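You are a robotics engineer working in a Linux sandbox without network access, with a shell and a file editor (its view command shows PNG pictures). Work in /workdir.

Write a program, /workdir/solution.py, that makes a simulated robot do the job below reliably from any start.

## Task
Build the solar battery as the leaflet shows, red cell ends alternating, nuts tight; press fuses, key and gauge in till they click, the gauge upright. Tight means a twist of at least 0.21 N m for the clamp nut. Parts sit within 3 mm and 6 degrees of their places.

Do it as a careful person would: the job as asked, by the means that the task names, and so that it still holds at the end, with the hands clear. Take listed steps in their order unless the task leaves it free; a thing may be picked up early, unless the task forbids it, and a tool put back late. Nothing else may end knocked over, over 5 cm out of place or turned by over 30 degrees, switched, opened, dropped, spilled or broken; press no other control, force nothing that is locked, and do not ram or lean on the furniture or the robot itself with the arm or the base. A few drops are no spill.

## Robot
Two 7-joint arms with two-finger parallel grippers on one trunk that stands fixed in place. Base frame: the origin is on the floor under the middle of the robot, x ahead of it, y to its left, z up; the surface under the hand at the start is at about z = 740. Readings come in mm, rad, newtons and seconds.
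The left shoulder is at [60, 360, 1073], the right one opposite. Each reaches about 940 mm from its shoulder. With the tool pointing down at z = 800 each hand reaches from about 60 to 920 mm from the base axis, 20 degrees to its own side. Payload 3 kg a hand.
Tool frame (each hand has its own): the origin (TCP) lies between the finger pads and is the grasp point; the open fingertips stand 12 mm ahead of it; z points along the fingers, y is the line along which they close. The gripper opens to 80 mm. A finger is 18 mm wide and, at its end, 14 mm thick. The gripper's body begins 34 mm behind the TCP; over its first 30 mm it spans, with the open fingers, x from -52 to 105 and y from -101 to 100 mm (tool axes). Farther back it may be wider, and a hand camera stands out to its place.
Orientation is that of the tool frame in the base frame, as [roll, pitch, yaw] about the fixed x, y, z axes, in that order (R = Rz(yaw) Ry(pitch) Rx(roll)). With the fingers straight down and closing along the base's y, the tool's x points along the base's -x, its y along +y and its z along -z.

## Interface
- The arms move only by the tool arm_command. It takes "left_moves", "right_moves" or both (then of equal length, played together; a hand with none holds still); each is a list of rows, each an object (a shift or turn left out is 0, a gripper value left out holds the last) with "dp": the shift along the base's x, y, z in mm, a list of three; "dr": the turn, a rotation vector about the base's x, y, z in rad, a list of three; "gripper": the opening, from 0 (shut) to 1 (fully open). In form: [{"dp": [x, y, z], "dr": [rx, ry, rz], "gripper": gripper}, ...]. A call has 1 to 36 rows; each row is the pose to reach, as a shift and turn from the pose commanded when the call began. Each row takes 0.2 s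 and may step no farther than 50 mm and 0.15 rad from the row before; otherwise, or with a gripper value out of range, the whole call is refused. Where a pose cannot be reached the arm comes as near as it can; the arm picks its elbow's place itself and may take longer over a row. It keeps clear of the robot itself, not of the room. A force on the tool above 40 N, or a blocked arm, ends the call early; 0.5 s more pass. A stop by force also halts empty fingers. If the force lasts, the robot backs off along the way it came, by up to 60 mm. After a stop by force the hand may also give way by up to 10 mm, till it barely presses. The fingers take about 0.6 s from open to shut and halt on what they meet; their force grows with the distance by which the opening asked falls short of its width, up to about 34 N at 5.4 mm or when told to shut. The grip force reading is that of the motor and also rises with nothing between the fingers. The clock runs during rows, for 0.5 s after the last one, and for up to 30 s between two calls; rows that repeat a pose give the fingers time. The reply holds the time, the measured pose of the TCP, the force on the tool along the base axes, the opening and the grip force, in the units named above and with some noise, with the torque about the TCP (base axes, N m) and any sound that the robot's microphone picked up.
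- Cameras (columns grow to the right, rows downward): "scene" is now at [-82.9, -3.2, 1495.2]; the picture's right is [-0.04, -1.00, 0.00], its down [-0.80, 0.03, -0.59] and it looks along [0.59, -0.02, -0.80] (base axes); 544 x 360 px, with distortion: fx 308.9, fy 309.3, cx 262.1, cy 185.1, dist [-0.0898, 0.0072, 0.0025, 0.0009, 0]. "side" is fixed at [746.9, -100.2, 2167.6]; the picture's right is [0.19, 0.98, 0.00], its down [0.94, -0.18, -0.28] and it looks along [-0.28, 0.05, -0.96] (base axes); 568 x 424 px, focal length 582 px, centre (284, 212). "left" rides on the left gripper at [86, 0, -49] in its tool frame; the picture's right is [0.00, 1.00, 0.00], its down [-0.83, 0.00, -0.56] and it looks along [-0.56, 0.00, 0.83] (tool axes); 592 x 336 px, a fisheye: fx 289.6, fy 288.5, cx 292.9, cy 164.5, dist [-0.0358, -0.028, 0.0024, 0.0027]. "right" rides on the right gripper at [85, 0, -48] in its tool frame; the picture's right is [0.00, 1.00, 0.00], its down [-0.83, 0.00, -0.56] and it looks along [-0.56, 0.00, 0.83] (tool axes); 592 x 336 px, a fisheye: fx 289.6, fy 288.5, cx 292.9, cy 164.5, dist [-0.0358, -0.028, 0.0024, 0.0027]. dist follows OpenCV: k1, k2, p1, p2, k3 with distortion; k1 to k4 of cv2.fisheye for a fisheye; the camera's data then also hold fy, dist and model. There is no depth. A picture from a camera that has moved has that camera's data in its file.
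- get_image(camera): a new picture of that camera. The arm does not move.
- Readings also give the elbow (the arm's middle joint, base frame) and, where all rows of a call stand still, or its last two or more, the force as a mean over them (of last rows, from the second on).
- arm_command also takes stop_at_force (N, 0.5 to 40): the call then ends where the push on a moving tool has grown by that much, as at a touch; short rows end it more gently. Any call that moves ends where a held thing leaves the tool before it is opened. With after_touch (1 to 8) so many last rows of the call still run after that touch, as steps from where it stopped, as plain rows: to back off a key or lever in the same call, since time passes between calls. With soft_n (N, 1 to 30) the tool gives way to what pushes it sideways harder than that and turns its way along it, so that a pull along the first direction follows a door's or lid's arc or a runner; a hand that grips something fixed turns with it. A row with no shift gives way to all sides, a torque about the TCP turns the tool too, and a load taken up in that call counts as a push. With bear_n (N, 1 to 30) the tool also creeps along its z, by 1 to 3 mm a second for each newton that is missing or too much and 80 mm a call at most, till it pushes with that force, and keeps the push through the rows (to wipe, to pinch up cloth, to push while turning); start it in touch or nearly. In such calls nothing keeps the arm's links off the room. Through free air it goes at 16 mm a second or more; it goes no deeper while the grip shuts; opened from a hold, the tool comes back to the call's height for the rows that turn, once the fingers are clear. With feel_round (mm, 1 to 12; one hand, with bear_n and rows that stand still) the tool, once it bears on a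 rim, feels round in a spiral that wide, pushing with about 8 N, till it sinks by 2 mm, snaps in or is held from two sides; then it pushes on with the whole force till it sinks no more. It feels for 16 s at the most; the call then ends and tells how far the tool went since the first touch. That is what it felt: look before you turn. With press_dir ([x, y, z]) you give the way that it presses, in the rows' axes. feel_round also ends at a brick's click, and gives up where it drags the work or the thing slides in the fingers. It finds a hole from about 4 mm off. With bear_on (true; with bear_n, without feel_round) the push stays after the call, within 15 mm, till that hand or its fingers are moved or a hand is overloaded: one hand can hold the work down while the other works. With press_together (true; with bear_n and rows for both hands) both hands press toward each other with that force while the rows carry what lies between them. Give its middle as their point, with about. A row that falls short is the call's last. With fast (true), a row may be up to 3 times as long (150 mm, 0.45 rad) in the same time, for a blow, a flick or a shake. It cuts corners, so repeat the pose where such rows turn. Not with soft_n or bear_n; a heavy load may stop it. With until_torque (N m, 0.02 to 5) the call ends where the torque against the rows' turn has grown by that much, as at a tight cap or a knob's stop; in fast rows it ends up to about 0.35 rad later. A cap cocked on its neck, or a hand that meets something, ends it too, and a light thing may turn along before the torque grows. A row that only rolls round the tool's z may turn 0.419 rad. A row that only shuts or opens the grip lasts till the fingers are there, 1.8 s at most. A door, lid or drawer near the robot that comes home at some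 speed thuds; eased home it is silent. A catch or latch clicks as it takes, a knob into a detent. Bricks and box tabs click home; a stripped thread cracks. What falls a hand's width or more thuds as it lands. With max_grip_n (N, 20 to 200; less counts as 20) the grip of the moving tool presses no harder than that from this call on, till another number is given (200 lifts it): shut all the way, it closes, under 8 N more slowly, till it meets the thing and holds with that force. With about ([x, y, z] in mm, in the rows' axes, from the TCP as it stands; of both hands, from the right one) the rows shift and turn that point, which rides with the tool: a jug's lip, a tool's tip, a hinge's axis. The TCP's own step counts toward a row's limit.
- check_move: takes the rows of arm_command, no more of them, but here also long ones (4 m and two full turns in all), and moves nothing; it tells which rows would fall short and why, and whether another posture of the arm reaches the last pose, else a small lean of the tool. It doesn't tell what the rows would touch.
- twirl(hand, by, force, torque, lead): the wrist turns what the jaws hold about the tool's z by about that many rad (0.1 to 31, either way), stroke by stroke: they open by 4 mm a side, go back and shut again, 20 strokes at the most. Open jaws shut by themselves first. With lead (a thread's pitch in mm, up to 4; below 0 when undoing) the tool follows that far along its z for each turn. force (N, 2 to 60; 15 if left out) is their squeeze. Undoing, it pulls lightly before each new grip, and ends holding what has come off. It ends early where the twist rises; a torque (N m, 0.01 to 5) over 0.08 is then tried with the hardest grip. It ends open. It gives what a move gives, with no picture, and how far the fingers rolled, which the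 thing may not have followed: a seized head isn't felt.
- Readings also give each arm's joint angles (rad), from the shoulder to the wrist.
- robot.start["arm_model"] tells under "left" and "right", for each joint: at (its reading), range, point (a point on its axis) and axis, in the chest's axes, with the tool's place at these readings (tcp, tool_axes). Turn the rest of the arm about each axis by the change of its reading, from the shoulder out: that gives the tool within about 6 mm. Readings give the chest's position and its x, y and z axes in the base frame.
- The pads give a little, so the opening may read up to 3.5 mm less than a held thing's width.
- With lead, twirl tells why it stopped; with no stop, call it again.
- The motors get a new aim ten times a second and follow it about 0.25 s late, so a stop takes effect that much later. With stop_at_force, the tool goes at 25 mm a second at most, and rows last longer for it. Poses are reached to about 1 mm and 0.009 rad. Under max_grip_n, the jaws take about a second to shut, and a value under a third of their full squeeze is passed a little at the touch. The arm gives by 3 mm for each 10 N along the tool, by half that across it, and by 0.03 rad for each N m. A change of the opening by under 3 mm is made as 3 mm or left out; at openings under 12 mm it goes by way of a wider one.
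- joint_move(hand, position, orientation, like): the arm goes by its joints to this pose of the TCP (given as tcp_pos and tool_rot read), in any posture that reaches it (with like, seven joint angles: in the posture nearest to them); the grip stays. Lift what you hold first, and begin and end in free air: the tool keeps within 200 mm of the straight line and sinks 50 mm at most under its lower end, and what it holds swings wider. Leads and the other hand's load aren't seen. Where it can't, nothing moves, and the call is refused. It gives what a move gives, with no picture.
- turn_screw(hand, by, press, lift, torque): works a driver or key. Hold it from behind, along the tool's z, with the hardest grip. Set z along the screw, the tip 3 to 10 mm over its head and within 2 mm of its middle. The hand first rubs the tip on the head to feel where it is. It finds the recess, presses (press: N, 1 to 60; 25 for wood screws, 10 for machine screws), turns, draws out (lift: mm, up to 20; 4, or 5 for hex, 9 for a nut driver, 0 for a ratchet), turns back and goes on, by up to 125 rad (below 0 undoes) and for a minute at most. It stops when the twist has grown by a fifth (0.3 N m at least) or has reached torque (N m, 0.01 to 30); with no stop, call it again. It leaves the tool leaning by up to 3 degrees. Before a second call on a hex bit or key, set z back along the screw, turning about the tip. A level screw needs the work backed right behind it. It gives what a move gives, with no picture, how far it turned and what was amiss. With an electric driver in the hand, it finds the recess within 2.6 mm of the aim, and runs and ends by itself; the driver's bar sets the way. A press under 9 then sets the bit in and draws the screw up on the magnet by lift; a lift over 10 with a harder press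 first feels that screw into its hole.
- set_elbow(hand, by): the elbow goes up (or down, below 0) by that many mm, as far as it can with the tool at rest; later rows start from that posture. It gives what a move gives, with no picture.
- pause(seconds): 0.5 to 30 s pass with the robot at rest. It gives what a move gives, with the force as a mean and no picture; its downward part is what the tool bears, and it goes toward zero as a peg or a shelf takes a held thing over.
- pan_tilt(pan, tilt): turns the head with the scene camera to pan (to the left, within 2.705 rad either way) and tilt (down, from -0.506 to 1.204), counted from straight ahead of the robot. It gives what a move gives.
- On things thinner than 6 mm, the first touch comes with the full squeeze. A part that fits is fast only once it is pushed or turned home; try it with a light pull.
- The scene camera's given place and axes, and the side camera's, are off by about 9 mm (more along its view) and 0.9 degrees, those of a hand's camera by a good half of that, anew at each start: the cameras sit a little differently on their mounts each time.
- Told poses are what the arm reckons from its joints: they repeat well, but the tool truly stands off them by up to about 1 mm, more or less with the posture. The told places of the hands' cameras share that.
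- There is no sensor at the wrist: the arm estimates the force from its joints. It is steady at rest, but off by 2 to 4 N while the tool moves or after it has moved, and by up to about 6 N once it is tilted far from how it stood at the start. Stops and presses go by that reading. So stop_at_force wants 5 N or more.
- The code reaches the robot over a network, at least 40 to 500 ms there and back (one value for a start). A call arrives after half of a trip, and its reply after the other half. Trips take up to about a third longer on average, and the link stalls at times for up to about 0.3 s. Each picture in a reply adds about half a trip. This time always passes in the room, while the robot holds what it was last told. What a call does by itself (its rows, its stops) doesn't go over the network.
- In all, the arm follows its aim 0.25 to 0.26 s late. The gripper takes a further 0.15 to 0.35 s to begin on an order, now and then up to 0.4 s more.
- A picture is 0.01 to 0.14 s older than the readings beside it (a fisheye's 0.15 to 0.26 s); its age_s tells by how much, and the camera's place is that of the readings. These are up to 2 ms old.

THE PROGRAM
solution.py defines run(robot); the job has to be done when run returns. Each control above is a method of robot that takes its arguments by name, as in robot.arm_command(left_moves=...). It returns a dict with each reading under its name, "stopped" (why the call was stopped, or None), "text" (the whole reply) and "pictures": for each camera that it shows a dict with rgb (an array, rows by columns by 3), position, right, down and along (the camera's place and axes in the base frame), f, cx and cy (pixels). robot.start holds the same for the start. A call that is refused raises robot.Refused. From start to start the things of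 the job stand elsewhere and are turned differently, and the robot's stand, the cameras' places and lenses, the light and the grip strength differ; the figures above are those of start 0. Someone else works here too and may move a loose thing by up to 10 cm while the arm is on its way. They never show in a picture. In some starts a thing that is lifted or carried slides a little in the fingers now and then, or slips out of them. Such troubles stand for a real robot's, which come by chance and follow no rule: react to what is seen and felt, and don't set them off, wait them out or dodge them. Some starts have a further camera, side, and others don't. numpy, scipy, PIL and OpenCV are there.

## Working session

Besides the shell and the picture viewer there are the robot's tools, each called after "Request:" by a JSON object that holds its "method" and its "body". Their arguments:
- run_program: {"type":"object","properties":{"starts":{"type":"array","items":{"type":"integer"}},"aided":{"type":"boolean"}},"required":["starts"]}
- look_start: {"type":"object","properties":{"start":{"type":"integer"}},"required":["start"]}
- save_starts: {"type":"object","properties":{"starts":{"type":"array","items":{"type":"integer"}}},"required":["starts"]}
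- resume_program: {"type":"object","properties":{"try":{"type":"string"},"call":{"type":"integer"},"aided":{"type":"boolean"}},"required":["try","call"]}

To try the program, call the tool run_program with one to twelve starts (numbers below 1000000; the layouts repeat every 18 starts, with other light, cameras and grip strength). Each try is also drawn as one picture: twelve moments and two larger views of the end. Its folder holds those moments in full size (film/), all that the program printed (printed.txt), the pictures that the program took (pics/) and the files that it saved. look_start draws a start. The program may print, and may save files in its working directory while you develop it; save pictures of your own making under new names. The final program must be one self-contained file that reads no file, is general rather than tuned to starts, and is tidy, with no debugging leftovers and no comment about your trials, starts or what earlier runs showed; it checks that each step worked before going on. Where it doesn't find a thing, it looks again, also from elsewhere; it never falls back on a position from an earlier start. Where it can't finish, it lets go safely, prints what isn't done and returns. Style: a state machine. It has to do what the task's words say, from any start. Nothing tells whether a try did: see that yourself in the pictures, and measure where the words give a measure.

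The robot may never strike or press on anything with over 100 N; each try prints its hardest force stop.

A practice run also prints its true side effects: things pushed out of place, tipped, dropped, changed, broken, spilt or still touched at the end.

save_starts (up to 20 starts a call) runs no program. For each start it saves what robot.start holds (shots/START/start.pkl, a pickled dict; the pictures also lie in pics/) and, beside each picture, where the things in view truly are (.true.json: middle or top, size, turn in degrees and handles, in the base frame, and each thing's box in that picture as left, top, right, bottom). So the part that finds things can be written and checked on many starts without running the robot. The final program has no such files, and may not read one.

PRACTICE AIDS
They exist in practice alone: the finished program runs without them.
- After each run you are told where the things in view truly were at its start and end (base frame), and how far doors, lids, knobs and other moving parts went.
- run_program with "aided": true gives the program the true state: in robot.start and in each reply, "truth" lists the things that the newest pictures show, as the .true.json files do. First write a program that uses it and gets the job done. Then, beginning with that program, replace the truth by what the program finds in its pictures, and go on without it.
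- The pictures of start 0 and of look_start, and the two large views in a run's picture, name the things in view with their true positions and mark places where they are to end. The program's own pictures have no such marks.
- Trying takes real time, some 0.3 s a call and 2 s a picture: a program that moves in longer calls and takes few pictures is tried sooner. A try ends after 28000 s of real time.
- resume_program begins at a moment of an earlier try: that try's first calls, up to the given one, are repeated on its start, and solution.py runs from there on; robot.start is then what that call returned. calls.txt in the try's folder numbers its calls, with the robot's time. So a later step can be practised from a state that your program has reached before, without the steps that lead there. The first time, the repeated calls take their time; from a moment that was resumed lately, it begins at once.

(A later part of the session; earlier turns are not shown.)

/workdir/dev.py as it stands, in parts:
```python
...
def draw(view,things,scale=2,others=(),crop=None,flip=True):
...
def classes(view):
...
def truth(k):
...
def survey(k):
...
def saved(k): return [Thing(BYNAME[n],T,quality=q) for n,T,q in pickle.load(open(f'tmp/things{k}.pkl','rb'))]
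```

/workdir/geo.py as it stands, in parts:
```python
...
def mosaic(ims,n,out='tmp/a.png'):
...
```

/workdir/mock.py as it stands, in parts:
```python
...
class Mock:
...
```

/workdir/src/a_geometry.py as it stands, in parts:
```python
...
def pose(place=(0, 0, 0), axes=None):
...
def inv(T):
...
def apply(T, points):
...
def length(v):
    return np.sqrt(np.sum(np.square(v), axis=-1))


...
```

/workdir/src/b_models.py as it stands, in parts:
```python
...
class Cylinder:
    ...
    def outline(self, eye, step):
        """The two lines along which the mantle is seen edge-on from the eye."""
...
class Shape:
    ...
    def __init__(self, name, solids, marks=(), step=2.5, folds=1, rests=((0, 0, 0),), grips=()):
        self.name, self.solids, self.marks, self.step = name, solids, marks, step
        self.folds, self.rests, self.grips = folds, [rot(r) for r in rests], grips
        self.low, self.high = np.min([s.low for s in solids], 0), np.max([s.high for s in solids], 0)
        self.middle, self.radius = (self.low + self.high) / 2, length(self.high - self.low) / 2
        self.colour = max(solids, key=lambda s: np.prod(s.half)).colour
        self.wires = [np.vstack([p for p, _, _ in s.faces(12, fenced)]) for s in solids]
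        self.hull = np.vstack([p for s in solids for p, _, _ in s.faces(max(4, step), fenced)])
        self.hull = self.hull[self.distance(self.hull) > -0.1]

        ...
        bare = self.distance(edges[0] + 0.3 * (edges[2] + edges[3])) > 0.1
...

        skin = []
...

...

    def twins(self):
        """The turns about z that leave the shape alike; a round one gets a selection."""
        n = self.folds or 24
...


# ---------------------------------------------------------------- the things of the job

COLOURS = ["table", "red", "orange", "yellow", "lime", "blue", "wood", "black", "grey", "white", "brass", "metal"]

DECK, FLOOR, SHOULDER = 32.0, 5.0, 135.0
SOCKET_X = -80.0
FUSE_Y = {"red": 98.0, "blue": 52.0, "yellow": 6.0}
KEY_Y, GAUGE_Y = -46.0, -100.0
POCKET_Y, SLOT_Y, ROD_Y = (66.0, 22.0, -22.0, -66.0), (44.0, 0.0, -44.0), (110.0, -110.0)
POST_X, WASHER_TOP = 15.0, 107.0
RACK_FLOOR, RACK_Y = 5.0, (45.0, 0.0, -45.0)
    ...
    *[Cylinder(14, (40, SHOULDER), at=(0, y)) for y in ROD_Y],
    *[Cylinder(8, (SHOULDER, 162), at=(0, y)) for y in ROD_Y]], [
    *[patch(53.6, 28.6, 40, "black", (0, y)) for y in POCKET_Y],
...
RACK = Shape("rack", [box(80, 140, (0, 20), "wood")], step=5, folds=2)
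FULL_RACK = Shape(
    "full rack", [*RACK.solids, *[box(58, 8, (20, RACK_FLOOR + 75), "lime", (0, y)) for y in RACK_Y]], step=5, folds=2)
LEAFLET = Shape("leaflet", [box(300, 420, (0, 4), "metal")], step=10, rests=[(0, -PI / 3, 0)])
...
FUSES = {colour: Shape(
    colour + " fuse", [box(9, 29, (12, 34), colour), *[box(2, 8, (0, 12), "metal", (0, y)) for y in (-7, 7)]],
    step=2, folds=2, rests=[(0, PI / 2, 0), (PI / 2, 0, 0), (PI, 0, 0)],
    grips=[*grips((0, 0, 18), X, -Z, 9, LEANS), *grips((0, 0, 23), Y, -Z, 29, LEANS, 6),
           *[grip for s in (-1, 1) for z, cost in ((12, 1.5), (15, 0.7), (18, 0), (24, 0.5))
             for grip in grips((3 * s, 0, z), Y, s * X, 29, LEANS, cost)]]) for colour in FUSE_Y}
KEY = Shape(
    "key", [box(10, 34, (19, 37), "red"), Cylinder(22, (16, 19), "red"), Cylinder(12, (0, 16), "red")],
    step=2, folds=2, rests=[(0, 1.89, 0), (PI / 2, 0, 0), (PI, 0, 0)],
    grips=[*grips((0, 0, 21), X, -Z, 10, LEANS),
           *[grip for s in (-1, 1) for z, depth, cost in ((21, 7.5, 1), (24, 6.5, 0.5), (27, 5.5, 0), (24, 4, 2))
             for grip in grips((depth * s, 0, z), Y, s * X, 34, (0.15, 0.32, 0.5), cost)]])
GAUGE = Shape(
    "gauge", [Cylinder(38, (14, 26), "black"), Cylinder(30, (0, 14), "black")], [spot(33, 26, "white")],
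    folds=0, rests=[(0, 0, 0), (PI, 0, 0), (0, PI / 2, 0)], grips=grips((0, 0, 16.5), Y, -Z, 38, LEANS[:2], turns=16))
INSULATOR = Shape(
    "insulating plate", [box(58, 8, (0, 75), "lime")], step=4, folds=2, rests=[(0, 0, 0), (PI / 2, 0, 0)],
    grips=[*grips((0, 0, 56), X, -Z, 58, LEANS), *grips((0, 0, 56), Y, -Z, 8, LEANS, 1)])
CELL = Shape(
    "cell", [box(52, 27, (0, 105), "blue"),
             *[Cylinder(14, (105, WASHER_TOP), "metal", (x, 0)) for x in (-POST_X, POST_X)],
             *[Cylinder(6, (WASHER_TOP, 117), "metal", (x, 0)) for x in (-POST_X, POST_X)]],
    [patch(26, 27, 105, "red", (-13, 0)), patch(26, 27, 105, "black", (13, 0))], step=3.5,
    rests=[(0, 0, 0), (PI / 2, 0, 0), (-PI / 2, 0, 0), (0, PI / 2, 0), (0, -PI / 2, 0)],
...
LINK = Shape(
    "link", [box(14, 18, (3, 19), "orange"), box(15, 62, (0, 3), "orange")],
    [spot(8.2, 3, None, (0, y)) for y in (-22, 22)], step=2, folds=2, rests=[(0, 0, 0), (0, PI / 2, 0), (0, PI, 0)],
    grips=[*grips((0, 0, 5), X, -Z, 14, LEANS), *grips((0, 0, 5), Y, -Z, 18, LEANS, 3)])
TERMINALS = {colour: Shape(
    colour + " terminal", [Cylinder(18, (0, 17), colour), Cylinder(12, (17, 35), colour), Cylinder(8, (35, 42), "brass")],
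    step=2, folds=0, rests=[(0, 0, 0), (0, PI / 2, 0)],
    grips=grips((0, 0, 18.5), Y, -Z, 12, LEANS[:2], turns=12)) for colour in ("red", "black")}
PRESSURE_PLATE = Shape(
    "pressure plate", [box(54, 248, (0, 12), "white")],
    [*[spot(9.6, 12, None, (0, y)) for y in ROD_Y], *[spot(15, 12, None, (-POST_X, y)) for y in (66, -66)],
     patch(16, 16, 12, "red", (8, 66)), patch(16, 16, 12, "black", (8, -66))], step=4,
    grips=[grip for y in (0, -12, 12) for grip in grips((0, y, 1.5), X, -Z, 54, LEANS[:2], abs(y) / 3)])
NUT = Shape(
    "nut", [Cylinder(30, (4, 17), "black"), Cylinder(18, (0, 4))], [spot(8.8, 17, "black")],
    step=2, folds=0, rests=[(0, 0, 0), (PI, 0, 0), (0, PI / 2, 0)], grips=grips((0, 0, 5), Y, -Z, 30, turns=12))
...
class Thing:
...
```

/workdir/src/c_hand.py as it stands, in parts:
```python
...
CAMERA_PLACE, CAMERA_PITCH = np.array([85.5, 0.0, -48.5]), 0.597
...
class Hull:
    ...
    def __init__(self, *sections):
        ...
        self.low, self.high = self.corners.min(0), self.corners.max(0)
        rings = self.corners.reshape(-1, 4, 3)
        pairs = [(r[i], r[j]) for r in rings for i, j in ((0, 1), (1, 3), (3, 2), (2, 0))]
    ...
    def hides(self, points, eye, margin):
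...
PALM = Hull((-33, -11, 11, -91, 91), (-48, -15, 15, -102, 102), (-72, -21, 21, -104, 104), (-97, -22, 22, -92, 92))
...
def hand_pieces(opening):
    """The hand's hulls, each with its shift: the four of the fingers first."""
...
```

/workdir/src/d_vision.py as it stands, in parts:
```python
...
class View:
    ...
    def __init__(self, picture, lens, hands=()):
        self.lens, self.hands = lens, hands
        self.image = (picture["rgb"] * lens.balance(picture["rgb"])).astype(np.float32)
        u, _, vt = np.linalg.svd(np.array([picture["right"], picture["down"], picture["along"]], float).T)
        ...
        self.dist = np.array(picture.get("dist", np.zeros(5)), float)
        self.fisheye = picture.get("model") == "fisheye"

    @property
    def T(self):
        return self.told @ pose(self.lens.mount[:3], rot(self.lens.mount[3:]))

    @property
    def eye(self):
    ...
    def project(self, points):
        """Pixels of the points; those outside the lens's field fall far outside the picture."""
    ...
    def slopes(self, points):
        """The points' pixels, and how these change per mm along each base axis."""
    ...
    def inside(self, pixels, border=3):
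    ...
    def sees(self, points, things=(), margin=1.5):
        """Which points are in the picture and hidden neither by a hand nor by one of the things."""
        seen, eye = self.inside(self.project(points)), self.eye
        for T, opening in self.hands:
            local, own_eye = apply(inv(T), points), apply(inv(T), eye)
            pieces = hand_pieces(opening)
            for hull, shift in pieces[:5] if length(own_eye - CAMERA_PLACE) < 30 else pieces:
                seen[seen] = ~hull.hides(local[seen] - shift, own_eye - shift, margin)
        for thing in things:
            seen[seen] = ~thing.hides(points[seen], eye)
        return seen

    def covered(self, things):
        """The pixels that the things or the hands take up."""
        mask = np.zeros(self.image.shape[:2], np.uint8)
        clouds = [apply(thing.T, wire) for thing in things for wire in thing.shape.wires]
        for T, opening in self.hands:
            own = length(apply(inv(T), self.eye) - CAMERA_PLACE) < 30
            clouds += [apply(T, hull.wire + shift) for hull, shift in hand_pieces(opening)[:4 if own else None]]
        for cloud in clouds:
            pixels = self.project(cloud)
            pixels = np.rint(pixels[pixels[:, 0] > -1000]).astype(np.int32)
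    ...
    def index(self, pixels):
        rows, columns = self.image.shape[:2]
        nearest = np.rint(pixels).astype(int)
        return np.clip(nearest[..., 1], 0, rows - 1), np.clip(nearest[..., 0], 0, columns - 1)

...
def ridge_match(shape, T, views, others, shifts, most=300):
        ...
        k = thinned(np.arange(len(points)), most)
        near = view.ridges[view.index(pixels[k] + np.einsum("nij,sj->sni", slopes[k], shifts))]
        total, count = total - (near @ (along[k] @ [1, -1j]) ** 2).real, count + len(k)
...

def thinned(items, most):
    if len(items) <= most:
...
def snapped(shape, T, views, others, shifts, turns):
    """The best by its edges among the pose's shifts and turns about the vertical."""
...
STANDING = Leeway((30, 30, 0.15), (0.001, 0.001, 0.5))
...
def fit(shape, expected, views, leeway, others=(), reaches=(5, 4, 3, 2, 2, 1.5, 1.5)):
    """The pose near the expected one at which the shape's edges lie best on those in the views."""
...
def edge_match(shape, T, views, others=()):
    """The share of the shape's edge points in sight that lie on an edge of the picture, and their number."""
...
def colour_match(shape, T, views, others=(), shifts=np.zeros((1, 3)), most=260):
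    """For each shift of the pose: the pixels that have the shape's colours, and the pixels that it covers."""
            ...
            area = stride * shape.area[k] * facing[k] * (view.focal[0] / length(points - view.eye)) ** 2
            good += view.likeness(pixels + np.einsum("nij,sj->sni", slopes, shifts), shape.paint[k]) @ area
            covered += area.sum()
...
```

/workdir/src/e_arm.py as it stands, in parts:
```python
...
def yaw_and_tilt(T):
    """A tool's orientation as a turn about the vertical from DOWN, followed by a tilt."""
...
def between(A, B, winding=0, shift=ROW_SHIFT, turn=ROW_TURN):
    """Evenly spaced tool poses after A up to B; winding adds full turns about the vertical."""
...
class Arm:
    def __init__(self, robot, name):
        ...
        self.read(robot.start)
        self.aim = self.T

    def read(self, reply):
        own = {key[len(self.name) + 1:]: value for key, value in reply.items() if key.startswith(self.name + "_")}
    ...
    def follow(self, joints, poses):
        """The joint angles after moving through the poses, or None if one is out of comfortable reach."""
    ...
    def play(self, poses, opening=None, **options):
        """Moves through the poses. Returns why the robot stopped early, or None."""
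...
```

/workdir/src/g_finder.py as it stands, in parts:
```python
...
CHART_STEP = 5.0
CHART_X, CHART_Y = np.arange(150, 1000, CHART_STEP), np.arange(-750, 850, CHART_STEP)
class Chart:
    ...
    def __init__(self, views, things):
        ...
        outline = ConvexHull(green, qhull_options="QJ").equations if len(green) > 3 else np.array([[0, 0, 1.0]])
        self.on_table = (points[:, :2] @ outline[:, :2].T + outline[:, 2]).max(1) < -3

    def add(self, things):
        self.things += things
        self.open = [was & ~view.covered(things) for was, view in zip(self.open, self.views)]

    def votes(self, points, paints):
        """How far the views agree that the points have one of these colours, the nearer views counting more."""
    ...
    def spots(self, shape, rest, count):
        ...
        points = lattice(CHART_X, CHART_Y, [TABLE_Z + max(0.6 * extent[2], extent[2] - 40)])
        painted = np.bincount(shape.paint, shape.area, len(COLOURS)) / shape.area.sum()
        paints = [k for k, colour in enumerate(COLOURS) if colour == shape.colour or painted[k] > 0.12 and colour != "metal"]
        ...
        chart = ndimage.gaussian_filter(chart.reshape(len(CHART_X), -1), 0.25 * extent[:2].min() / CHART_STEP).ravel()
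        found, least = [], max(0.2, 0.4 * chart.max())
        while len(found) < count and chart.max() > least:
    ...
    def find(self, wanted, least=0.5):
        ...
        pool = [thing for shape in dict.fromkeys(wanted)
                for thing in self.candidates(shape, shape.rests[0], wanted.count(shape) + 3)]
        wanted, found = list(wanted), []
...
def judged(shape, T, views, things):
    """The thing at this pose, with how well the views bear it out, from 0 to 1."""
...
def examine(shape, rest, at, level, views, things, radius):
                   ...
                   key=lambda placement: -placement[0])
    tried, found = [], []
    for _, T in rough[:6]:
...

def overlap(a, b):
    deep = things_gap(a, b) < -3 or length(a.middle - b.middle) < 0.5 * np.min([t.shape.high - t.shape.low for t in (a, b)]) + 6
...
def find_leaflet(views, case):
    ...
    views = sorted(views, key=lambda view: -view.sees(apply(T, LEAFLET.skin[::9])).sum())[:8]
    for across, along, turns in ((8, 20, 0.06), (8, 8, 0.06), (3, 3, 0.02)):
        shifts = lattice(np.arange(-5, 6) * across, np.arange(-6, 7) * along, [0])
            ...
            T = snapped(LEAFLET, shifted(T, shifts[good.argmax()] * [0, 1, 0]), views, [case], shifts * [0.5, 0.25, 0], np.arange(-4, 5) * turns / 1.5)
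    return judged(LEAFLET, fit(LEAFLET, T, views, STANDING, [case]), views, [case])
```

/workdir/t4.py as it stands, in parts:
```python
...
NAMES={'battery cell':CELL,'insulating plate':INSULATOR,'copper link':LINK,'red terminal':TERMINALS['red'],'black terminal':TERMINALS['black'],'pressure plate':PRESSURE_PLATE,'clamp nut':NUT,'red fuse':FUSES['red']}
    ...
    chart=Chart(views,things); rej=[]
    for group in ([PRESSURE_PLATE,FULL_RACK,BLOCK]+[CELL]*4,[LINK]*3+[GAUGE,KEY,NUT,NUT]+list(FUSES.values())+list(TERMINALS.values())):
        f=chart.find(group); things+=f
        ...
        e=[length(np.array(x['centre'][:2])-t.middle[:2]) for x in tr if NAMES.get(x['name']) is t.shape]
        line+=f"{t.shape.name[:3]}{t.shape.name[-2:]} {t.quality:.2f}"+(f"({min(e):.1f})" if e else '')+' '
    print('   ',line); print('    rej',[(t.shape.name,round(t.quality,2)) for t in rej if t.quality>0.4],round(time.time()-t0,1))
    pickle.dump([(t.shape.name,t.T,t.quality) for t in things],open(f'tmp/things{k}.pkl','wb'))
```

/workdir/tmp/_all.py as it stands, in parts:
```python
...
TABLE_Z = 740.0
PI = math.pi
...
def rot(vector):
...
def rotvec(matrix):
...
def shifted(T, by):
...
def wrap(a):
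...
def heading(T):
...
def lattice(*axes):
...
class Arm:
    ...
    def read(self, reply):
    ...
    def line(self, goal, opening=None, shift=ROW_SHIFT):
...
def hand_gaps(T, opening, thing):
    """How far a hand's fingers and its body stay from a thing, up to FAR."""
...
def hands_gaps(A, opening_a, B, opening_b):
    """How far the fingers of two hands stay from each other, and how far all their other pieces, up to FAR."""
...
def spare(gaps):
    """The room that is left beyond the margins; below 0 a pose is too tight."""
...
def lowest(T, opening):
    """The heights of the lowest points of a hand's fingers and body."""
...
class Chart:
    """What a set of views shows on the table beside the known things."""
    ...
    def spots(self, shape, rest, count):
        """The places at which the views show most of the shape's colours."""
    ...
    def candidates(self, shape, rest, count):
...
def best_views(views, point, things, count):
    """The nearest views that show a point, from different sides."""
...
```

```bash
cd /workdir && python3 - <<'EOF'
s=open('t4.py').read()
s=s.replace("[LINK]*3+[GAUGE,KEY,NUT,NUT]+list(FUSES.values())+list(TERMINALS.values()))","[LINK]*3+[GAUGE,KEY,NUT,NUT]+list(FUSES.values())+[TERMINALS['red']],[TERMINALS['black']])")
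s=s.replace('''        line+=f"{t.shape.name[:3]}{t.shape.name[-2:]} {t.quality:.2f}"+(f"({min(e):.1f})" if e else '')+' \'''','''        line+=f"{t.shape.name[:3]}{t.shape.name[-2:]} {t.quality:.2f}"+(f"({min(e):.1f})" if e else '')+' '
        if t.shape in(CELL,PRESSURE_PLATE): line+='[%d] '%round(np.degrees(wrap(heading(t.T)-np.radians([x for x in tr if NAMES.get(x['name']) is t.shape][np.argmin(e)]['yaw']))))''')
open('t4.py','w').write(s)
EOF
(python3 -m cProfile -o tmp/prof t4.py 2 > tmp/o1 2>&1 & python3 t4.py 14 6 > tmp/o2 2>&1; wait); cat tmp/o1 tmp/o2; python3 -c "
import pstats; pstats.Stats('tmp/prof').sort_stats('tottime').print_stats(12)" | tail -18 | cut -c1-150
```

```text
start 2 leaflet [ 224.92 -114.74  131.31] 0.18 0.8 1.9
   MISSING ['red fuse']
   MISSING ['black terminal']
    woock 0.83 prete 0.82(0.3) [90] fulck 0.80 celll 0.78(1.7) [90] celll 0.76(2.8) [90] celll 0.75(0.5) [90] celll 0.50(3.2) [79] bluse 0.79 linnk 0.78(0.9) yelse 0.77 linnk 0.75(0.8) linnk 0.75(1.6) nutut 0.72(1.1) nutut 0.71(0.7) gauge 0.69 redal 0.67(1.6) keyey 0.67 
    rej [('red fuse', 0.66), ('key', 0.46), ('red terminal', 0.44)] 28.6
start 14 leaflet [231.22 -38.68 131.51] -0.07 0.78 1.7
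   MISSING ['black terminal']
    woock 0.82 fulck 0.81 celll 0.65(1.7) [89] celll 0.64(1.4) [88] prete 0.63(2.3) [90] celll 0.58(1.8) [87] celll 0.57(1.5) [90] linnk 0.71(2.5) yelse 0.70 redal 0.68(0.4) linnk 0.67(1.6) linnk 0.66(2.1) keyey 0.65 nutut 0.63(1.9) bluse 0.62 redse 0.62(3.1) nutut 0.62(2.5) gauge 0.61 
    rej [('wooden block', 0.49), ('full rack', 0.47), ('red fuse', 0.52), ('link', 0.45), ('red terminal', 0.45)] 26.9
start 6 leaflet [251.34  24.86 131.31] -0.14 0.76 1.4
    woock 0.89 prete 0.88(1.8) [90] celll 0.70(1.8) [91] celll 0.69(2.0) [90] celll 0.66(0.3) [89] fulck 0.61 celll 0.59(2.9) [91] redse 0.80(2.1) bluse 0.80 nutut 0.78(3.0) yelse 0.77 linnk 0.76(1.3) nutut 0.75(1.0) linnk 0.72(2.3) gauge 0.69 redal 0.69(2.5) keyey 0.65 linnk 0.64(1.8) blaal 0.67(2.1) 
    rej [('full rack', 0.41), ('red fuse', 0.47), ('link', 0.47), ('key', 0.47), ('black terminal', 0.4)] 19.7
   Ordered by: internal time
   List reduced from 2711 to 12 due to restriction <12>

   ncalls  tottime  percall  cumtime  percall filename:lineno(function)
   606364    6.147    0.000    6.147    0.000 {method 'reduce' of 'numpy.ufunc' objects}
   116640    3.608    0.000    6.349    0.000 /workdir/tmp/_all.py:418(hides)
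      252    3.021    0.012    6.786    0.027 /workdir/tmp/_all.py:613(ridge_match)
     7776    1.502    0.000   13.301    0.002 /workdir/tmp/_all.py:517(sees)
   182062    0.893    0.000    0.942    0.000 /workdir/tmp/_all.py:47(apply)
    17624    0.887    0.000    2.148    0.000 /workdir/tmp/_all.py:491(project)
    20552    0.861    0.000    1.307    0.000 /workdir/tmp/_all.py:161(span)
     9334    0.796    0.000    0.796    0.000 {built-in method numpy._core._multiarray_umath.c_einsum}
    36551    0.749    0.000    3.624    0.000 /workdir/tmp/_all.py:386(hides)
     4226    0.725    0.000    1.417    0.000 /workdir/tmp/_all.py:580(likeness)
   110529    0.506    0.000    1.858    0.000 /workdir/tmp/_all.py:60(length)
     1512    0.485    0.000    6.656    0.004 /workdir/tmp/_all.py:638(find_edges)
```

```bash
cd /workdir && python3 - <<'EOF'
p='src/d_vision.py'; s=open(p).read()
old=s[s.index("        seen, eye = self.inside(self.project(points)), self.eye"):s.index("    def covered(self")]
new='''        seen, eye = self.inside(self.project(points)), self.eye
        if not seen.any():
            return seen
        middle = points[seen].mean(0)
        extent, way = length(points[seen] - middle).max() + margin, middle - eye

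        def in_the_way(centre, radius):
            t = min(max((centre - eye) @ way / (way @ way), 0), 1)
            return math.dist(centre, eye + t * way) < radius + extent * min(1, 1.3 * t + 0.2)

        for T, hull in self.hulls:
            if in_the_way(apply(T, hull.middle), hull.radius):
                seen[seen] = ~hull.hides(apply(inv(T), points[seen]), apply(inv(T), eye), margin)
        for thing in things:
            if in_the_way(thing.middle, thing.shape.radius):
                seen[seen] = ~thing.hides(points[seen], eye)
        return seen

'''
s=s.replace(old,new)
old=s[s.index("        for T, opening in self.hands:\n            own = "):s.index("        for cloud in clouds:")]
s=s.replace(old,"        clouds += [apply(T, hull.wire) for T, hull in self.hulls if hull is not PALM]\n")
s=s.replace("        self.lens, self.hands = lens, hands\n","        self.lens = lens\n")
s=s.replace('''        self.fisheye = picture.get("model") == "fisheye"
''','''        self.fisheye = picture.get("model") == "fisheye"
        self.hulls = []
        for T, opening in hands:
            own = length(apply(T, CAMERA_PLACE) - self.eye) < 30
            if own or length(T[:3, 3] - self.eye) < 400 or not self.fisheye:
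                self.hulls += [(T @ pose(shift), hull) for hull, shift in hand_pieces(opening)[:5 if own else None]]
''')
s=s.replace('''np.einsum("nij,sj->sni", slopes[k], shifts))]''','''moved(slopes[k], shifts))]''')
s=s.replace('''np.einsum("nij,sj->sni", slopes, shifts)''','''moved(slopes, shifts)''')
s=s.replace('''def thinned(''','''def moved(slopes, shifts):
    """How far each of the shifts takes each point in the picture."""
    return (shifts @ slopes.reshape(-1, 3).T).reshape(len(shifts), -1, 2)


def thinned(''')
s=s.replace('''        nearest = np.rint(pixels).astype(int)
        return np.clip(nearest[..., 1], 0, rows - 1), np.clip(nearest[..., 0], 0, columns - 1)''','''        return tuple(np.clip(pixels[..., k] + 0.5, 0, size - 1).astype(int) for k, size in ((1, rows), (0, columns)))''')
open(p,'w').write(s)
p='src/c_hand.py'; s=open(p).read()
s=s.replace('''        rings = self''','''        self.middle, self.radius = (self.low + self.high) / 2, length(self.high - self.low) / 2
        rings = self''')
open(p,'w').write(s)
p='src/a_geometry.py'; s=open(p).read()
s=s.replace("    return np.sqrt(np.sum(np.square(v), axis=-1))",'''    return np.sqrt(np.einsum("...i,...i", v, v))''')
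open(p,'w').write(s)
EOF
cat > t5.py <<'EOF'
from dev import *
ims=[]
for k in (2,14):
    s,V,views,case=survey(k); th=saved(k)
    x=[t for t in truth(k) if t['name']=='black terminal'][0]
    b=Thing(TERMINALS['black'],pose([*x['centre'][:2],740])); print(x['centre'])
    ch=Chart(views,th); print(np.array(ch.spots(b.shape,np.eye(3),8)),[round(c.quality,2) for c in ch.candidates(b.shape,np.eye(3),8)])
    vs=best_views(views,b.middle,th,4); b.T=fit(b.shape,b.T,vs,STANDING,th,(2,2,1.5))
    print(colour_match(b.shape,b.T,vs,th),edge_match(b.shape,b.T,vs,th))
    for v in vs[:3]:
        ims.append(draw(v,[b],4,crop=(b.middle,130)))
        c=cv2.resize(classes(v),None,fx=4,fy=4,interpolation=0); p=(v.project(b.middle)+.5)*4
        ims.append(cv2.getRectSubPix(c,(260,260),tuple(p))[::-1,::-1])
    if k==2:
        c=min([t for t in th if t.shape is CELL],key=lambda t:t.quality); print(c.middle)
        ims+=[draw(v,[c],1.3,crop=(c.middle,130)) for v in best_views(views,c.middle+Z*20,th[:2],6)]
mosaic(ims,6)
EOF
time python3 t5.py
```

```text
[322.0, -272.0, 761.0]
[[755.   -5.  765.2]
 [780.    0.  765.2]
 [800.    5.  765.2]
 [740.    5.  765.2]
 [725.   15.  765.2]
 [820.   10.  765.2]
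 [740.  -15.  765.2]
 [765.   10.  765.2]] [0.35, 0.26, 0.22, 0.31, 0.27, 0.21, 0.41, 0.26]
(array([796.84]), np.float64(1150.0375151055305)) (np.float64(0.5843603099360729), 382)
[437.62 353.2  798.45]
[379.0, -325.0, 761.0]
[[ 910.  -580.   765.2]
 [ 925.   210.   765.2]
 [ 905.   215.   765.2]
 [ 925.  -570.   765.2]
 [ 890.  -580.   765.2]
 [ 920.  -595.   765.2]
 [ 900.  -595.   765.2]
 [ 375.  -320.   765.2]] [0.37, 0.24, 0.24, 0.32, 0.32, 0.35, 0.34, 0.55]
(array([490.85]), np.float64(952.8295586799179)) (np.float64(0.44081611022816547), 351)
real	0m4.303s
user	0m5.444s
sys	0m0.195s
```

View /workdir/tmp/a.png

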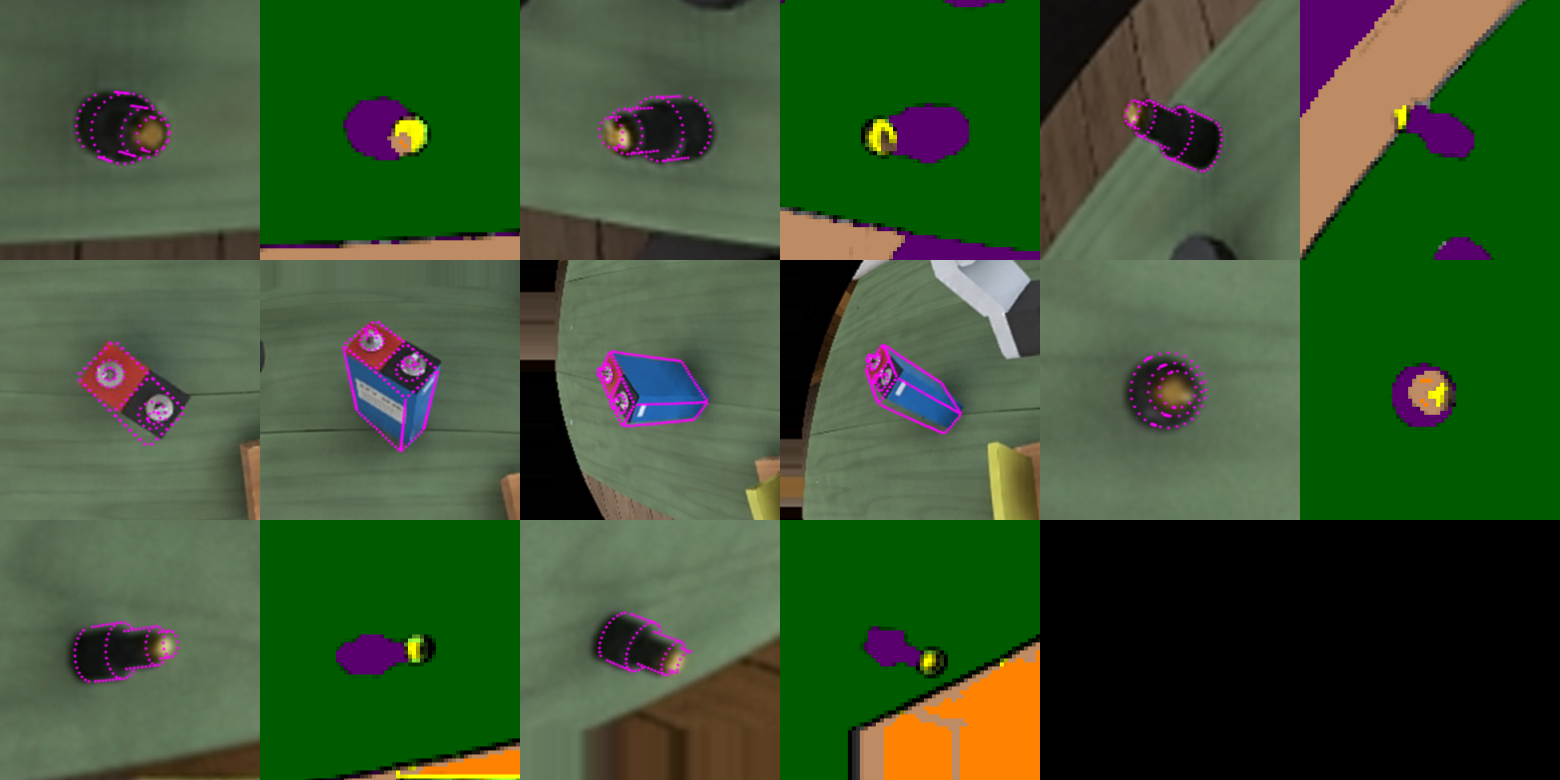

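```bash
cd /workdir && python3 - <<'EOF'
p='src/g_finder.py'; s=open(p).read()
old=s[s.index("        painted = np.bincount("):s.index("        found, least = [], max(")]
new='''        painted = np.bincount(shape.paint, shape.area, len(COLOURS)) * [colour != "metal" for colour in COLOURS]
        chart = self.votes(points, np.flatnonzero(painted > 0.05 * shape.area.sum())).reshape(len(CHART_X), -1)
        inner, outer = (ndimage.gaussian_filter(chart, size / CHART_STEP).ravel()
                        for size in (0.25 * extent[:2].min(), 0.8 * extent[:2].max()))
        chart = (inner - outer) * self.on_table
'''
s=s.replace(old,new)
s=s.replace("max(0.2, 0.4 * chart.max())","max(0.15, 0.35 * chart.max())")
s=s.replace('''        self.on_table = (points[:, :2] @ outline[:, :2].T + outline[:, 2]).max(1) < -3
''','''        self.on_table = (points[:, :2] @ outline[:, :2].T + outline[:, 2]).max(1) < -3
        for leaflet in (thing for thing in things if thing.shape is LEAFLET):
            local = apply(inv(leaflet.T), points)
            self.on_table &= (local[:, 2] > 0) | (np.abs(local[:, 1]) > LEAFLET.high[1] + 8)
''')
s=s.replace("wanted.count(shape) + 3)]","wanted.count(shape) + (2 if shape.radius > 50 else 4))]")
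old=s[s.index("    tried, found = [], []"):s.index("def overlap(")]
new='''    rival = next((T for _, T in rough if length(rotvec(T @ inv(rough[0][1]))) > 1), None)
    found = []
    for T in [rough[0][1]] + [rival] * (rival is not None):
        reach = np.arange(-3, 3.1) * max(1.0, radius / 15)
        turns = np.arange(-3, 4) * step / 2 if len(rough) > 1 else [0.0]
        T = snapped(shape, T, views, things, lattice(reach, reach, [0]), turns)
        found.append(judged(shape, fit(shape, T, views, STANDING, things, (3, 2, 2, 1.5)), views, things))
    return max(found, key=lambda thing: thing.quality)


'''
s=s.replace(old,new)
old=s[s.index("    for across, along, turns in ((8, 20"):s.index("    return judged(LEAFLET")]
new='''    for step in (20, 8):
        shifts = lattice([0], np.arange(-6, 7) * step, [0])
        T = shifted(T, shifts[colour_match(LEAFLET, T, views, [case], shifts)[0].argmax()])
        T = snapped(LEAFLET, T, views, [case], lattice(*[np.arange(-7, 8) * 3] * 2, [0]), np.arange(-4, 5) * step / 500)
'''
s=s.replace(old,new)
open(p,'w').write(s)
s=open('t4.py').read()
s=s.replace("+[TERMINALS['red']],[TERMINALS['black']])",",list(TERMINALS.values()))")
s=s.replace("line+='[%d] '%round(","line+=(lambda a:'' if abs(a-90)<3 else '[%d!] '%a)(round(").replace("[np.argmin(e)]['yaw']))))","[np.argmin(e)]['yaw'])))))")
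s=s.replace("print('   ',line); print('    rej',[(t.shape.name,round(t.quality,2)) for t in rej if t.quality>0.4],round(time.time()-t0,1))","print('   ',' '.join(w for w in line.replace(' 0.','.').split() if '!' in w or '.5' in w[:7] or ('(' in w and float(w[w.index('(')+1:-1])>2.5)),'| rej',[(t.shape.name,round(t.quality,2)) for t in rej if t.quality>0.5],round(time.time()-t0,1))")
open('t4.py','w').write(s)
EOF
export OMP_NUM_THREADS=1 OPENBLAS_NUM_THREADS=1
(python3 t4.py 0 1 2 4 6 > tmp/o1 2>&1 & python3 t4.py 3 5 16 8 11 14 > tmp/o2 2>&1; wait); cat tmp/o1 tmp/o2
```

```text
start 0 leaflet [252.99  -2.28 131.29] 0.14 0.78 0.7
    celll.57(1.8) [96!] | rej [('red fuse', 0.53), ('link', 0.52)] 12.9
start 1 leaflet [242.42 -90.8  131.77] -0.13 0.78 0.7
     | rej [('red fuse', 0.5)] 11.9
start 2 leaflet [ 224.91 -114.74  131.31] 0.18 0.8 0.6
   MISSING ['red fuse']
     | rej [('red fuse', 0.63)] 11.2
start 4 leaflet [266.47 -26.01 131.42] 0.05 0.73 0.6
     | rej [] 11.3
start 6 leaflet [250.56  21.8  131.28] -0.14 0.75 0.6
    celll.63(3.1) nutut.78(2.8) linnk.67(2.6) | rej [('red fuse', 0.53)] 12.4
start 3 leaflet [234.23 -89.2  132.12] 0.01 0.86 0.6
     | rej [('link', 0.56), ('link', 0.56), ('link', 0.56)] 12.3
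start 5 leaflet [248.25 109.7  131.54] -0.09 0.78 0.7
     | rej [('red fuse', 0.54), ('link', 0.52), ('link', 0.51)] 12.4
start 16 leaflet [236.74  83.4  131.95] 0.05 0.78 0.6
    [94!] | rej [('red fuse', 0.51), ('link', 0.5)] 11.7
start 8 leaflet [238.46  37.74 132.12] 0.05 0.77 0.6
     | rej [('red fuse', 0.51)] 12.1
start 11 leaflet [223.57   8.31 132.37] -0.01 0.84 0.6
     | rej [] 11.9
start 14 leaflet [231.21 -38.68 131.51] -0.07 0.78 0.6
    redse.62(3.2) blaal.54(2.9) | rej [('link', 0.53), ('red fuse', 0.51)] 12.1
```

```bash
cd /workdir
cat > src/i_plan.py <<'EOF'


# ---------------------------------------------------------------- the leaflet's steps, and how to hold each part

@dataclass(eq=False)
class Step:
    """A part's place in the case's frame. entry is the height over that place at which it meets its rim or post."""
    shape: Shape
    place: np.ndarray
    entry: float
    ending: str = "rest"
    part: Thing = None
    troubles: int = 0

    def twins(self):
        """The turns about the upright that leave the step done."""
        count = 1 if self.shape is GAUGE else self.shape.folds or 12
        return [pose(axes=rot(Z * 2 * PI * k / count)) for k in range(count)]


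def leaflet_steps():
    washer = FLOOR + WASHER_TOP
    return [
        *[Step(FUSES[colour], pose([SOCKET_X, y, DECK - 12]), 12, "click") for colour, y in FUSE_Y.items()],
        Step(KEY, pose([SOCKET_X, KEY_Y, DECK - 16]), 16, "click"),
        Step(GAUGE, pose([SOCKET_X, GAUGE_Y, DECK - 14]), 14, "click"),
        *[Step(INSULATOR, pose([0, y, FLOOR]), 40 - FLOOR) for y in SLOT_Y],
        *[Step(CELL, pose([0, y, FLOOR], rot(Z * PI * k)), 40 - FLOOR) for k, y in enumerate(POCKET_Y)],
        *[Step(LINK, pose([POST_X * (-1) ** k, y, washer]), 10) for k, y in enumerate(SLOT_Y)],
        Step(TERMINALS["red"], pose([-POST_X, POCKET_Y[0], washer]), 10),
        Step(TERMINALS["black"], pose([-POST_X, POCKET_Y[3], washer]), 10),
        Step(PRESSURE_PLATE, pose([0, 0, SHOULDER]), ROD_TOP - SHOULDER),
        *[Step(NUT, pose([0, y, SHOULDER + 12]), ROD_TOP - SHOULDER - 12, "screw") for y in ROD_Y]]


@dataclass
class Plan:
    """Who lifts the part and who sets it down. If they differ, it changes hands at the meeting pose."""
    part: Thing
    lifter: Arm
    lift_grip: Grip
    setter: Arm
    set_grip: Grip
    twin: np.ndarray
    meeting: np.ndarray = None


LEAST_PLAY, HANDOVER_COST, HANDOVER_Z, HOVER = 2.5, 12.0, 1075.0, 110.0


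class Planner:
    """Chooses the grips for taking one of some parts to a target, amid the other things."""

    def __init__(self, arms, things):
        self.arms, self.things, self.known = arms, things, {}

    def crowding(self, T, width, part):
        """The cost of letting the hand down to a pose beside all things but the part; infinite if it doesn't fit."""
        key = (*np.round(T[:3].ravel(), 2) + 0.0, width, part)
        if key not in self.known:
            opening, self.known[key] = width + 2 * LEAST_PLAY, math.inf
            if T[2, 2] < -0.8 and spare(np.array(lowest(T, opening)) - TABLE_Z) >= 0:
                cost = 0.0
                for thing in self.things:
                    if thing is not part and length(thing.middle - T[:3, 3]) < thing.shape.radius + 330:
                        room = min(spare(hand_gaps(shifted(T, Z * up), opening, thing)) for up in (0, 20, 50, 90))
                        cost += max(0.0, 8 - room) ** 2 / 8 if room >= 0 else math.inf
                        if cost == math.inf:
                            break
                self.known[key] = cost
        return self.known[key]

    def lifts(self, part):
        options = [(grip.cost + self.crowding(part.T @ grip.T, grip.width, part), grip) for grip in part.shape.grips]
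        return [(cost + stretch(arm, part.T @ grip.T), arm, grip)
                for cost, grip in options if cost < math.inf for arm in self.arms]

    def sets(self, part, target, twins):
        options = [(grip.cost + self.crowding(target @ twin @ grip.T, grip.width, part), grip, twin)
                   for grip in part.shape.grips for twin in twins]
        return [(cost + stretch(arm, target @ twin @ grip.T), arm, grip, twin)
                for cost, grip, twin in options if cost < math.inf for arm in self.arms]

    def plan(self, parts, target, twins, bias=lambda arm, grip: 0.0):
        """The cheapest plan that is in reach, or None."""
        options, sets = [], self.sets(parts[0], target, twins)
        for part in parts:
            for (lift_cost, lifter, first), (set_cost, setter, second, twin) in itertools.product(self.lifts(part), sets):
                if lifter is not setter or first is second:
                    cost = lift_cost + set_cost + HANDOVER_COST * (lifter is not setter) + bias(lifter, first)
                    options.append((cost, Plan(part, lifter, first, setter, second, twin)))
        for _, plan in sorted(options, key=lambda option: option[0]):
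            lift, put = plan.part.T @ plan.lift_grip.T, target @ plan.twin @ plan.set_grip.T
            if plan.lifter is plan.setter:
                if self.reaches(plan.lifter, lift) and self.reaches(plan.setter, put):
                    return plan
            elif self.reaches(plan.lifter, lift) and self.reaches(plan.setter, put) and self.meet(plan):
                return plan
        return None

    def reaches(self, arm, T):
        """Whether the arm gets down to a pose from over it."""
        key = (arm, *np.round(T[:3].ravel(), 2) + 0.0)
        if key not in self.known:
            course = arm.course(*arm.ready, shifted(T, Z * HOVER))
            self.known[key] = course is not None and arm.follow(course[1], [shifted(T, Z * HOVER / 2), T]) is not None
        return self.known[key]

    def meet(self, plan):
        """Finds a pose at which the part can go from the lifter's grip to the setter's. Tells whether there is one."""
        first, second = plan.lift_grip, plan.set_grip
        key = (plan.lifter, first, second)
        if key not in self.known:
            self.known[key] = None
            ways = itertools.chain(
                ((first.T, first.width, shifted(second.T, Z * up), second.width + 8) for up in (0, 15, 35)),
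                ((first.T @ pose(-Z * back), first.width + 8, second.T, second.width) for back in (0, 15, 35)))
            if abs(first.T[2, 2]) < 0.6 and all(spare(hands_gaps(*way)) >= 0 for way in ways):
                for x, bearing in itertools.product((430, 500, 370), (1.2, 0.8, 1.57, 0.4)):
                    turn = -plan.lifter.side * bearing - math.atan2(first.T[1, 2], first.T[0, 2])
                    T = shifted(pose([x, 0, HANDOVER_Z], rot(Z * turn)), -Z * first.T[2, 3])
                    if plan.lifter.course(*plan.lifter.ready, T @ first.T) and self.reaches(plan.setter, T @ second.T):
                        self.known[key] = T
                        break
        plan.meeting = self.known[key]
        return plan.meeting is not None


def stretch(arm, T):
    """The cost of a tool pose for an arm: far out or close in, and with the wrist wound far round."""
    out = T[:2, 3] - 200 * T[:2, 2] - arm.pivots[0, :2]
    wound = abs(wrap(yaw_and_tilt(T)[0] - math.atan2(out[1], out[0]) + 0.75 * arm.side))
    return ((length(out) - 520) / 170) ** 2 + max(0.0, wound - 1.6) ** 2
EOF
python3 - <<'EOF'
p='/workdir/src/b_models.py'; s=open(p).read()
s=s.replace("DECK, FLOOR, SHOULDER = 32.0, 5.0, 135.0","DECK, FLOOR, SHOULDER, ROD_TOP = 32.0, 5.0, 135.0, 162.0").replace("(SHOULDER, 162)","(SHOULDER, ROD_TOP)")
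old=s[s.index("\n    def twins(self):"):s.index("\n\n# ---------------------------------------------------------------- the things of the job")]
s=s.replace(old,"")
open(p,'w').write(s)
p='/workdir/src/e_arm.py'; s=open(p).read()
s=s.replace("        self.aim = self.T\n\n    def read","        self.aim, self.ready = self.T, (self.joints, self.T)\n\n    def read")
s+='''
    def fingers(self, opening):
        """Opens or shuts the fingers and waits for them."""
        self.play([self.aim] * 3, opening)

    def settle(self, goal):
        """Moves to a goal nearby and makes up for the arm's sag."""
        self.line(shifted(goal, self.sag()))
        if length(goal[:3, 3] - self.T[:3, 3]) > 0.25:
            self.line(shifted(goal, self.sag()))

    def sag(self):
        return np.clip(self.aim[:3, 3] - self.T[:3, 3], -1.5, 1.5)

    def sink(self, depth, force, step):
        """Goes straight down till it touches something. Tells whether it did."""
        return bool(self.play(between(self.aim, shifted(self.aim, -Z * depth), shift=step), stop_at_force=force))
'''
open(p,'w').write(s)
EOF
cat > t6.py <<'EOF'
from dev import *
from mock import Mock
def split(th):
    r=[t for t in th if t.shape is FULL_RACK][0]
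    return [t for t in th if t is not r]+[Thing(RACK,r.T)]+[Thing(INSULATOR,r.T@pose([0,y,RACK_FLOOR])) for y in RACK_Y]
def gd(g): return f"w{g.width} p{g.T[:3,3].round(0)} z{g.T[:3,2].round(2)} x{g.T[:3,0].round(1)}"
verbose=len(sys.argv)==2
for k in map(int,sys.argv[1:]):
    th=split(saved(k)); m=Mock(k,globals()); arms=[Arm(m,'right'),Arm(m,'left')]; case=th[0]; out=''
    for st in leaflet_steps():
        parts=[t for t in th if t.shape is st.shape and not t.fitted]; t0=time.time()
        if not parts: out+=' [%s missing]'%st.shape.name; continue
        P=Planner(arms,th); p=P.plan(parts,case.T@st.place,st.twins())
        if p is None: out+=f' [NO PLAN {st.shape.name} lifts {len(P.lifts(parts[0]))} sets {len(P.sets(parts[0],case.T@st.place,st.twins()))} at {parts[0].middle}]'; part=parts[0]; part.T=case.T@st.place
        else:
            part=p.part; out+=' '+p.lifter.name[0]+('>' if p.meeting is not None else '')
            c=(P.crowding(part.T@p.lift_grip.T,p.lift_grip.width,part),P.crowding(case.T@st.place@p.twin@p.set_grip.T,p.set_grip.width,part))
            if verbose: print(st.shape.name,p.lifter.name,gd(p.lift_grip),'' if p.meeting is None else '> '+gd(p.set_grip),'yaw %.1f'%yaw_and_tilt(case.T@st.place@p.twin@p.set_grip.T)[0],np.round(c,1),round(time.time()-t0,1))
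            part.T=case.T@st.place@p.twin
        part.fitted=True
    print(k,out)
EOF
export OMP_NUM_THREADS=1 OPENBLAS_NUM_THREADS=1; python3 t6.py 0
```

```text
red fuse right w29 p[-11.   0.  14.] z[0.96 0.   0.3 ] x[ 0.3  0.  -1. ] > w9 p[ 0. -1. 33.] z[ 0.    0.43 -0.9 ] x[-0.   0.9  0.4] yaw -1.6 [0.2 1.3] 1.3
blue fuse right w29 p[-12.   0.  17.] z[0.9  0.   0.43] x[ 0.4  0.  -0.9] > w9 p[ 0. -0. 31.] z[ 0.    0.15 -0.99] x[-0.   1.   0.1] yaw -1.6 [0.  1.2] 1.2
yellow fuse right w29 p[-11.   0.  17.] z[0.96 0.   0.3 ] x[ 0.3  0.  -1. ] > w9 p[ 0.  0. 30.] z[ 0.  0. -1.] x[-0.  1.  0.] yaw -1.6 [0.  1.1] 1.5
key right w34 p[-7.  0. 20.] z[0.95 0.   0.31] x[ 0.3  0.  -0.9] > w10 p[ 0.  0. 34.] z[ 0.   -0.15 -0.99] x[ 0.   1.  -0.1] yaw -1.6 [0.  2.1] 0.7
gauge left w38 p[-0.  0. 30.] z[ 0.11 -0.11 -0.99] x[-0.7  0.7 -0.1]  yaw -0.8 [0.  5.5] 2.0
insulating plate right w58 p[ 0. -0. 69.] z[-0.    0.15 -0.99] x[ 0.  -1.  -0.1]  yaw 1.6 [0.  0.1] 1.6
cell left w52 p[ 0. -0. 97.] z[ 0.    0.15 -0.99] x[-0.   1.   0.1]  yaw -1.6 [0.  0.1] 1.9
cell right w52 p[ 0.  0. 96.] z[ 0.  0. -1.] x[-0.  1.  0.]  yaw 1.6 [0. 0.] 1.6
cell left w52 p[ 0.  0. 97.] z[ 0.   -0.15 -0.99] x[ 0.   1.  -0.1]  yaw -1.6 [0. 1.] 1.3
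cell right w52 p[ 0.  0. 96.] z[ 0.  0. -1.] x[-0.  1.  0.]  yaw 1.6 [0.  3.9] 0.6
link left w14 p[ 0.  0. 17.] z[ 0.  0. -1.] x[ 0. -1.  0.]  yaw -1.6 [0.  1.1] 2.4
red terminal right w12 p[ 0.  0. 30.] z[ 0.  0. -1.] x[-1.  0.  0.]  yaw 2.1 [0. 0.] 2.8
black terminal right w12 p[ 0.  0. 30.] z[ 0.  0. -1.] x[-1.  0.  0.]  yaw 0.5 [0. 0.] 2.4
nut right w30 p[ 0.  0. 17.] z[ 0.  0. -1.] x[-1.  0.  0.]  yaw 0.5 [0. 2.] 0.5
nut right w30 p[ 0.  0. 17.] z[ 0.  0. -1.] x[-1.  0.  0.]  yaw 0.5 [0. 2.] 0.5
0  r> r> r> r> l r [NO PLAN insulating plate lifts 22 sets 8 at [415.29 230.28 782.66]] [NO PLAN insulating plate lifts 8 sets 12 at [413.23 185.33 782.67]] l r l r l [NO PLAN link lifts 10 sets 32 at [ 463.2  -184.56  749.43]] [NO PLAN link lifts 0 sets 40 at [606.3   -8.08 749.42]] r r [NO PLAN pressure plate lifts 0 sets 52 at [343.05  13.53 746.19]] r r
```

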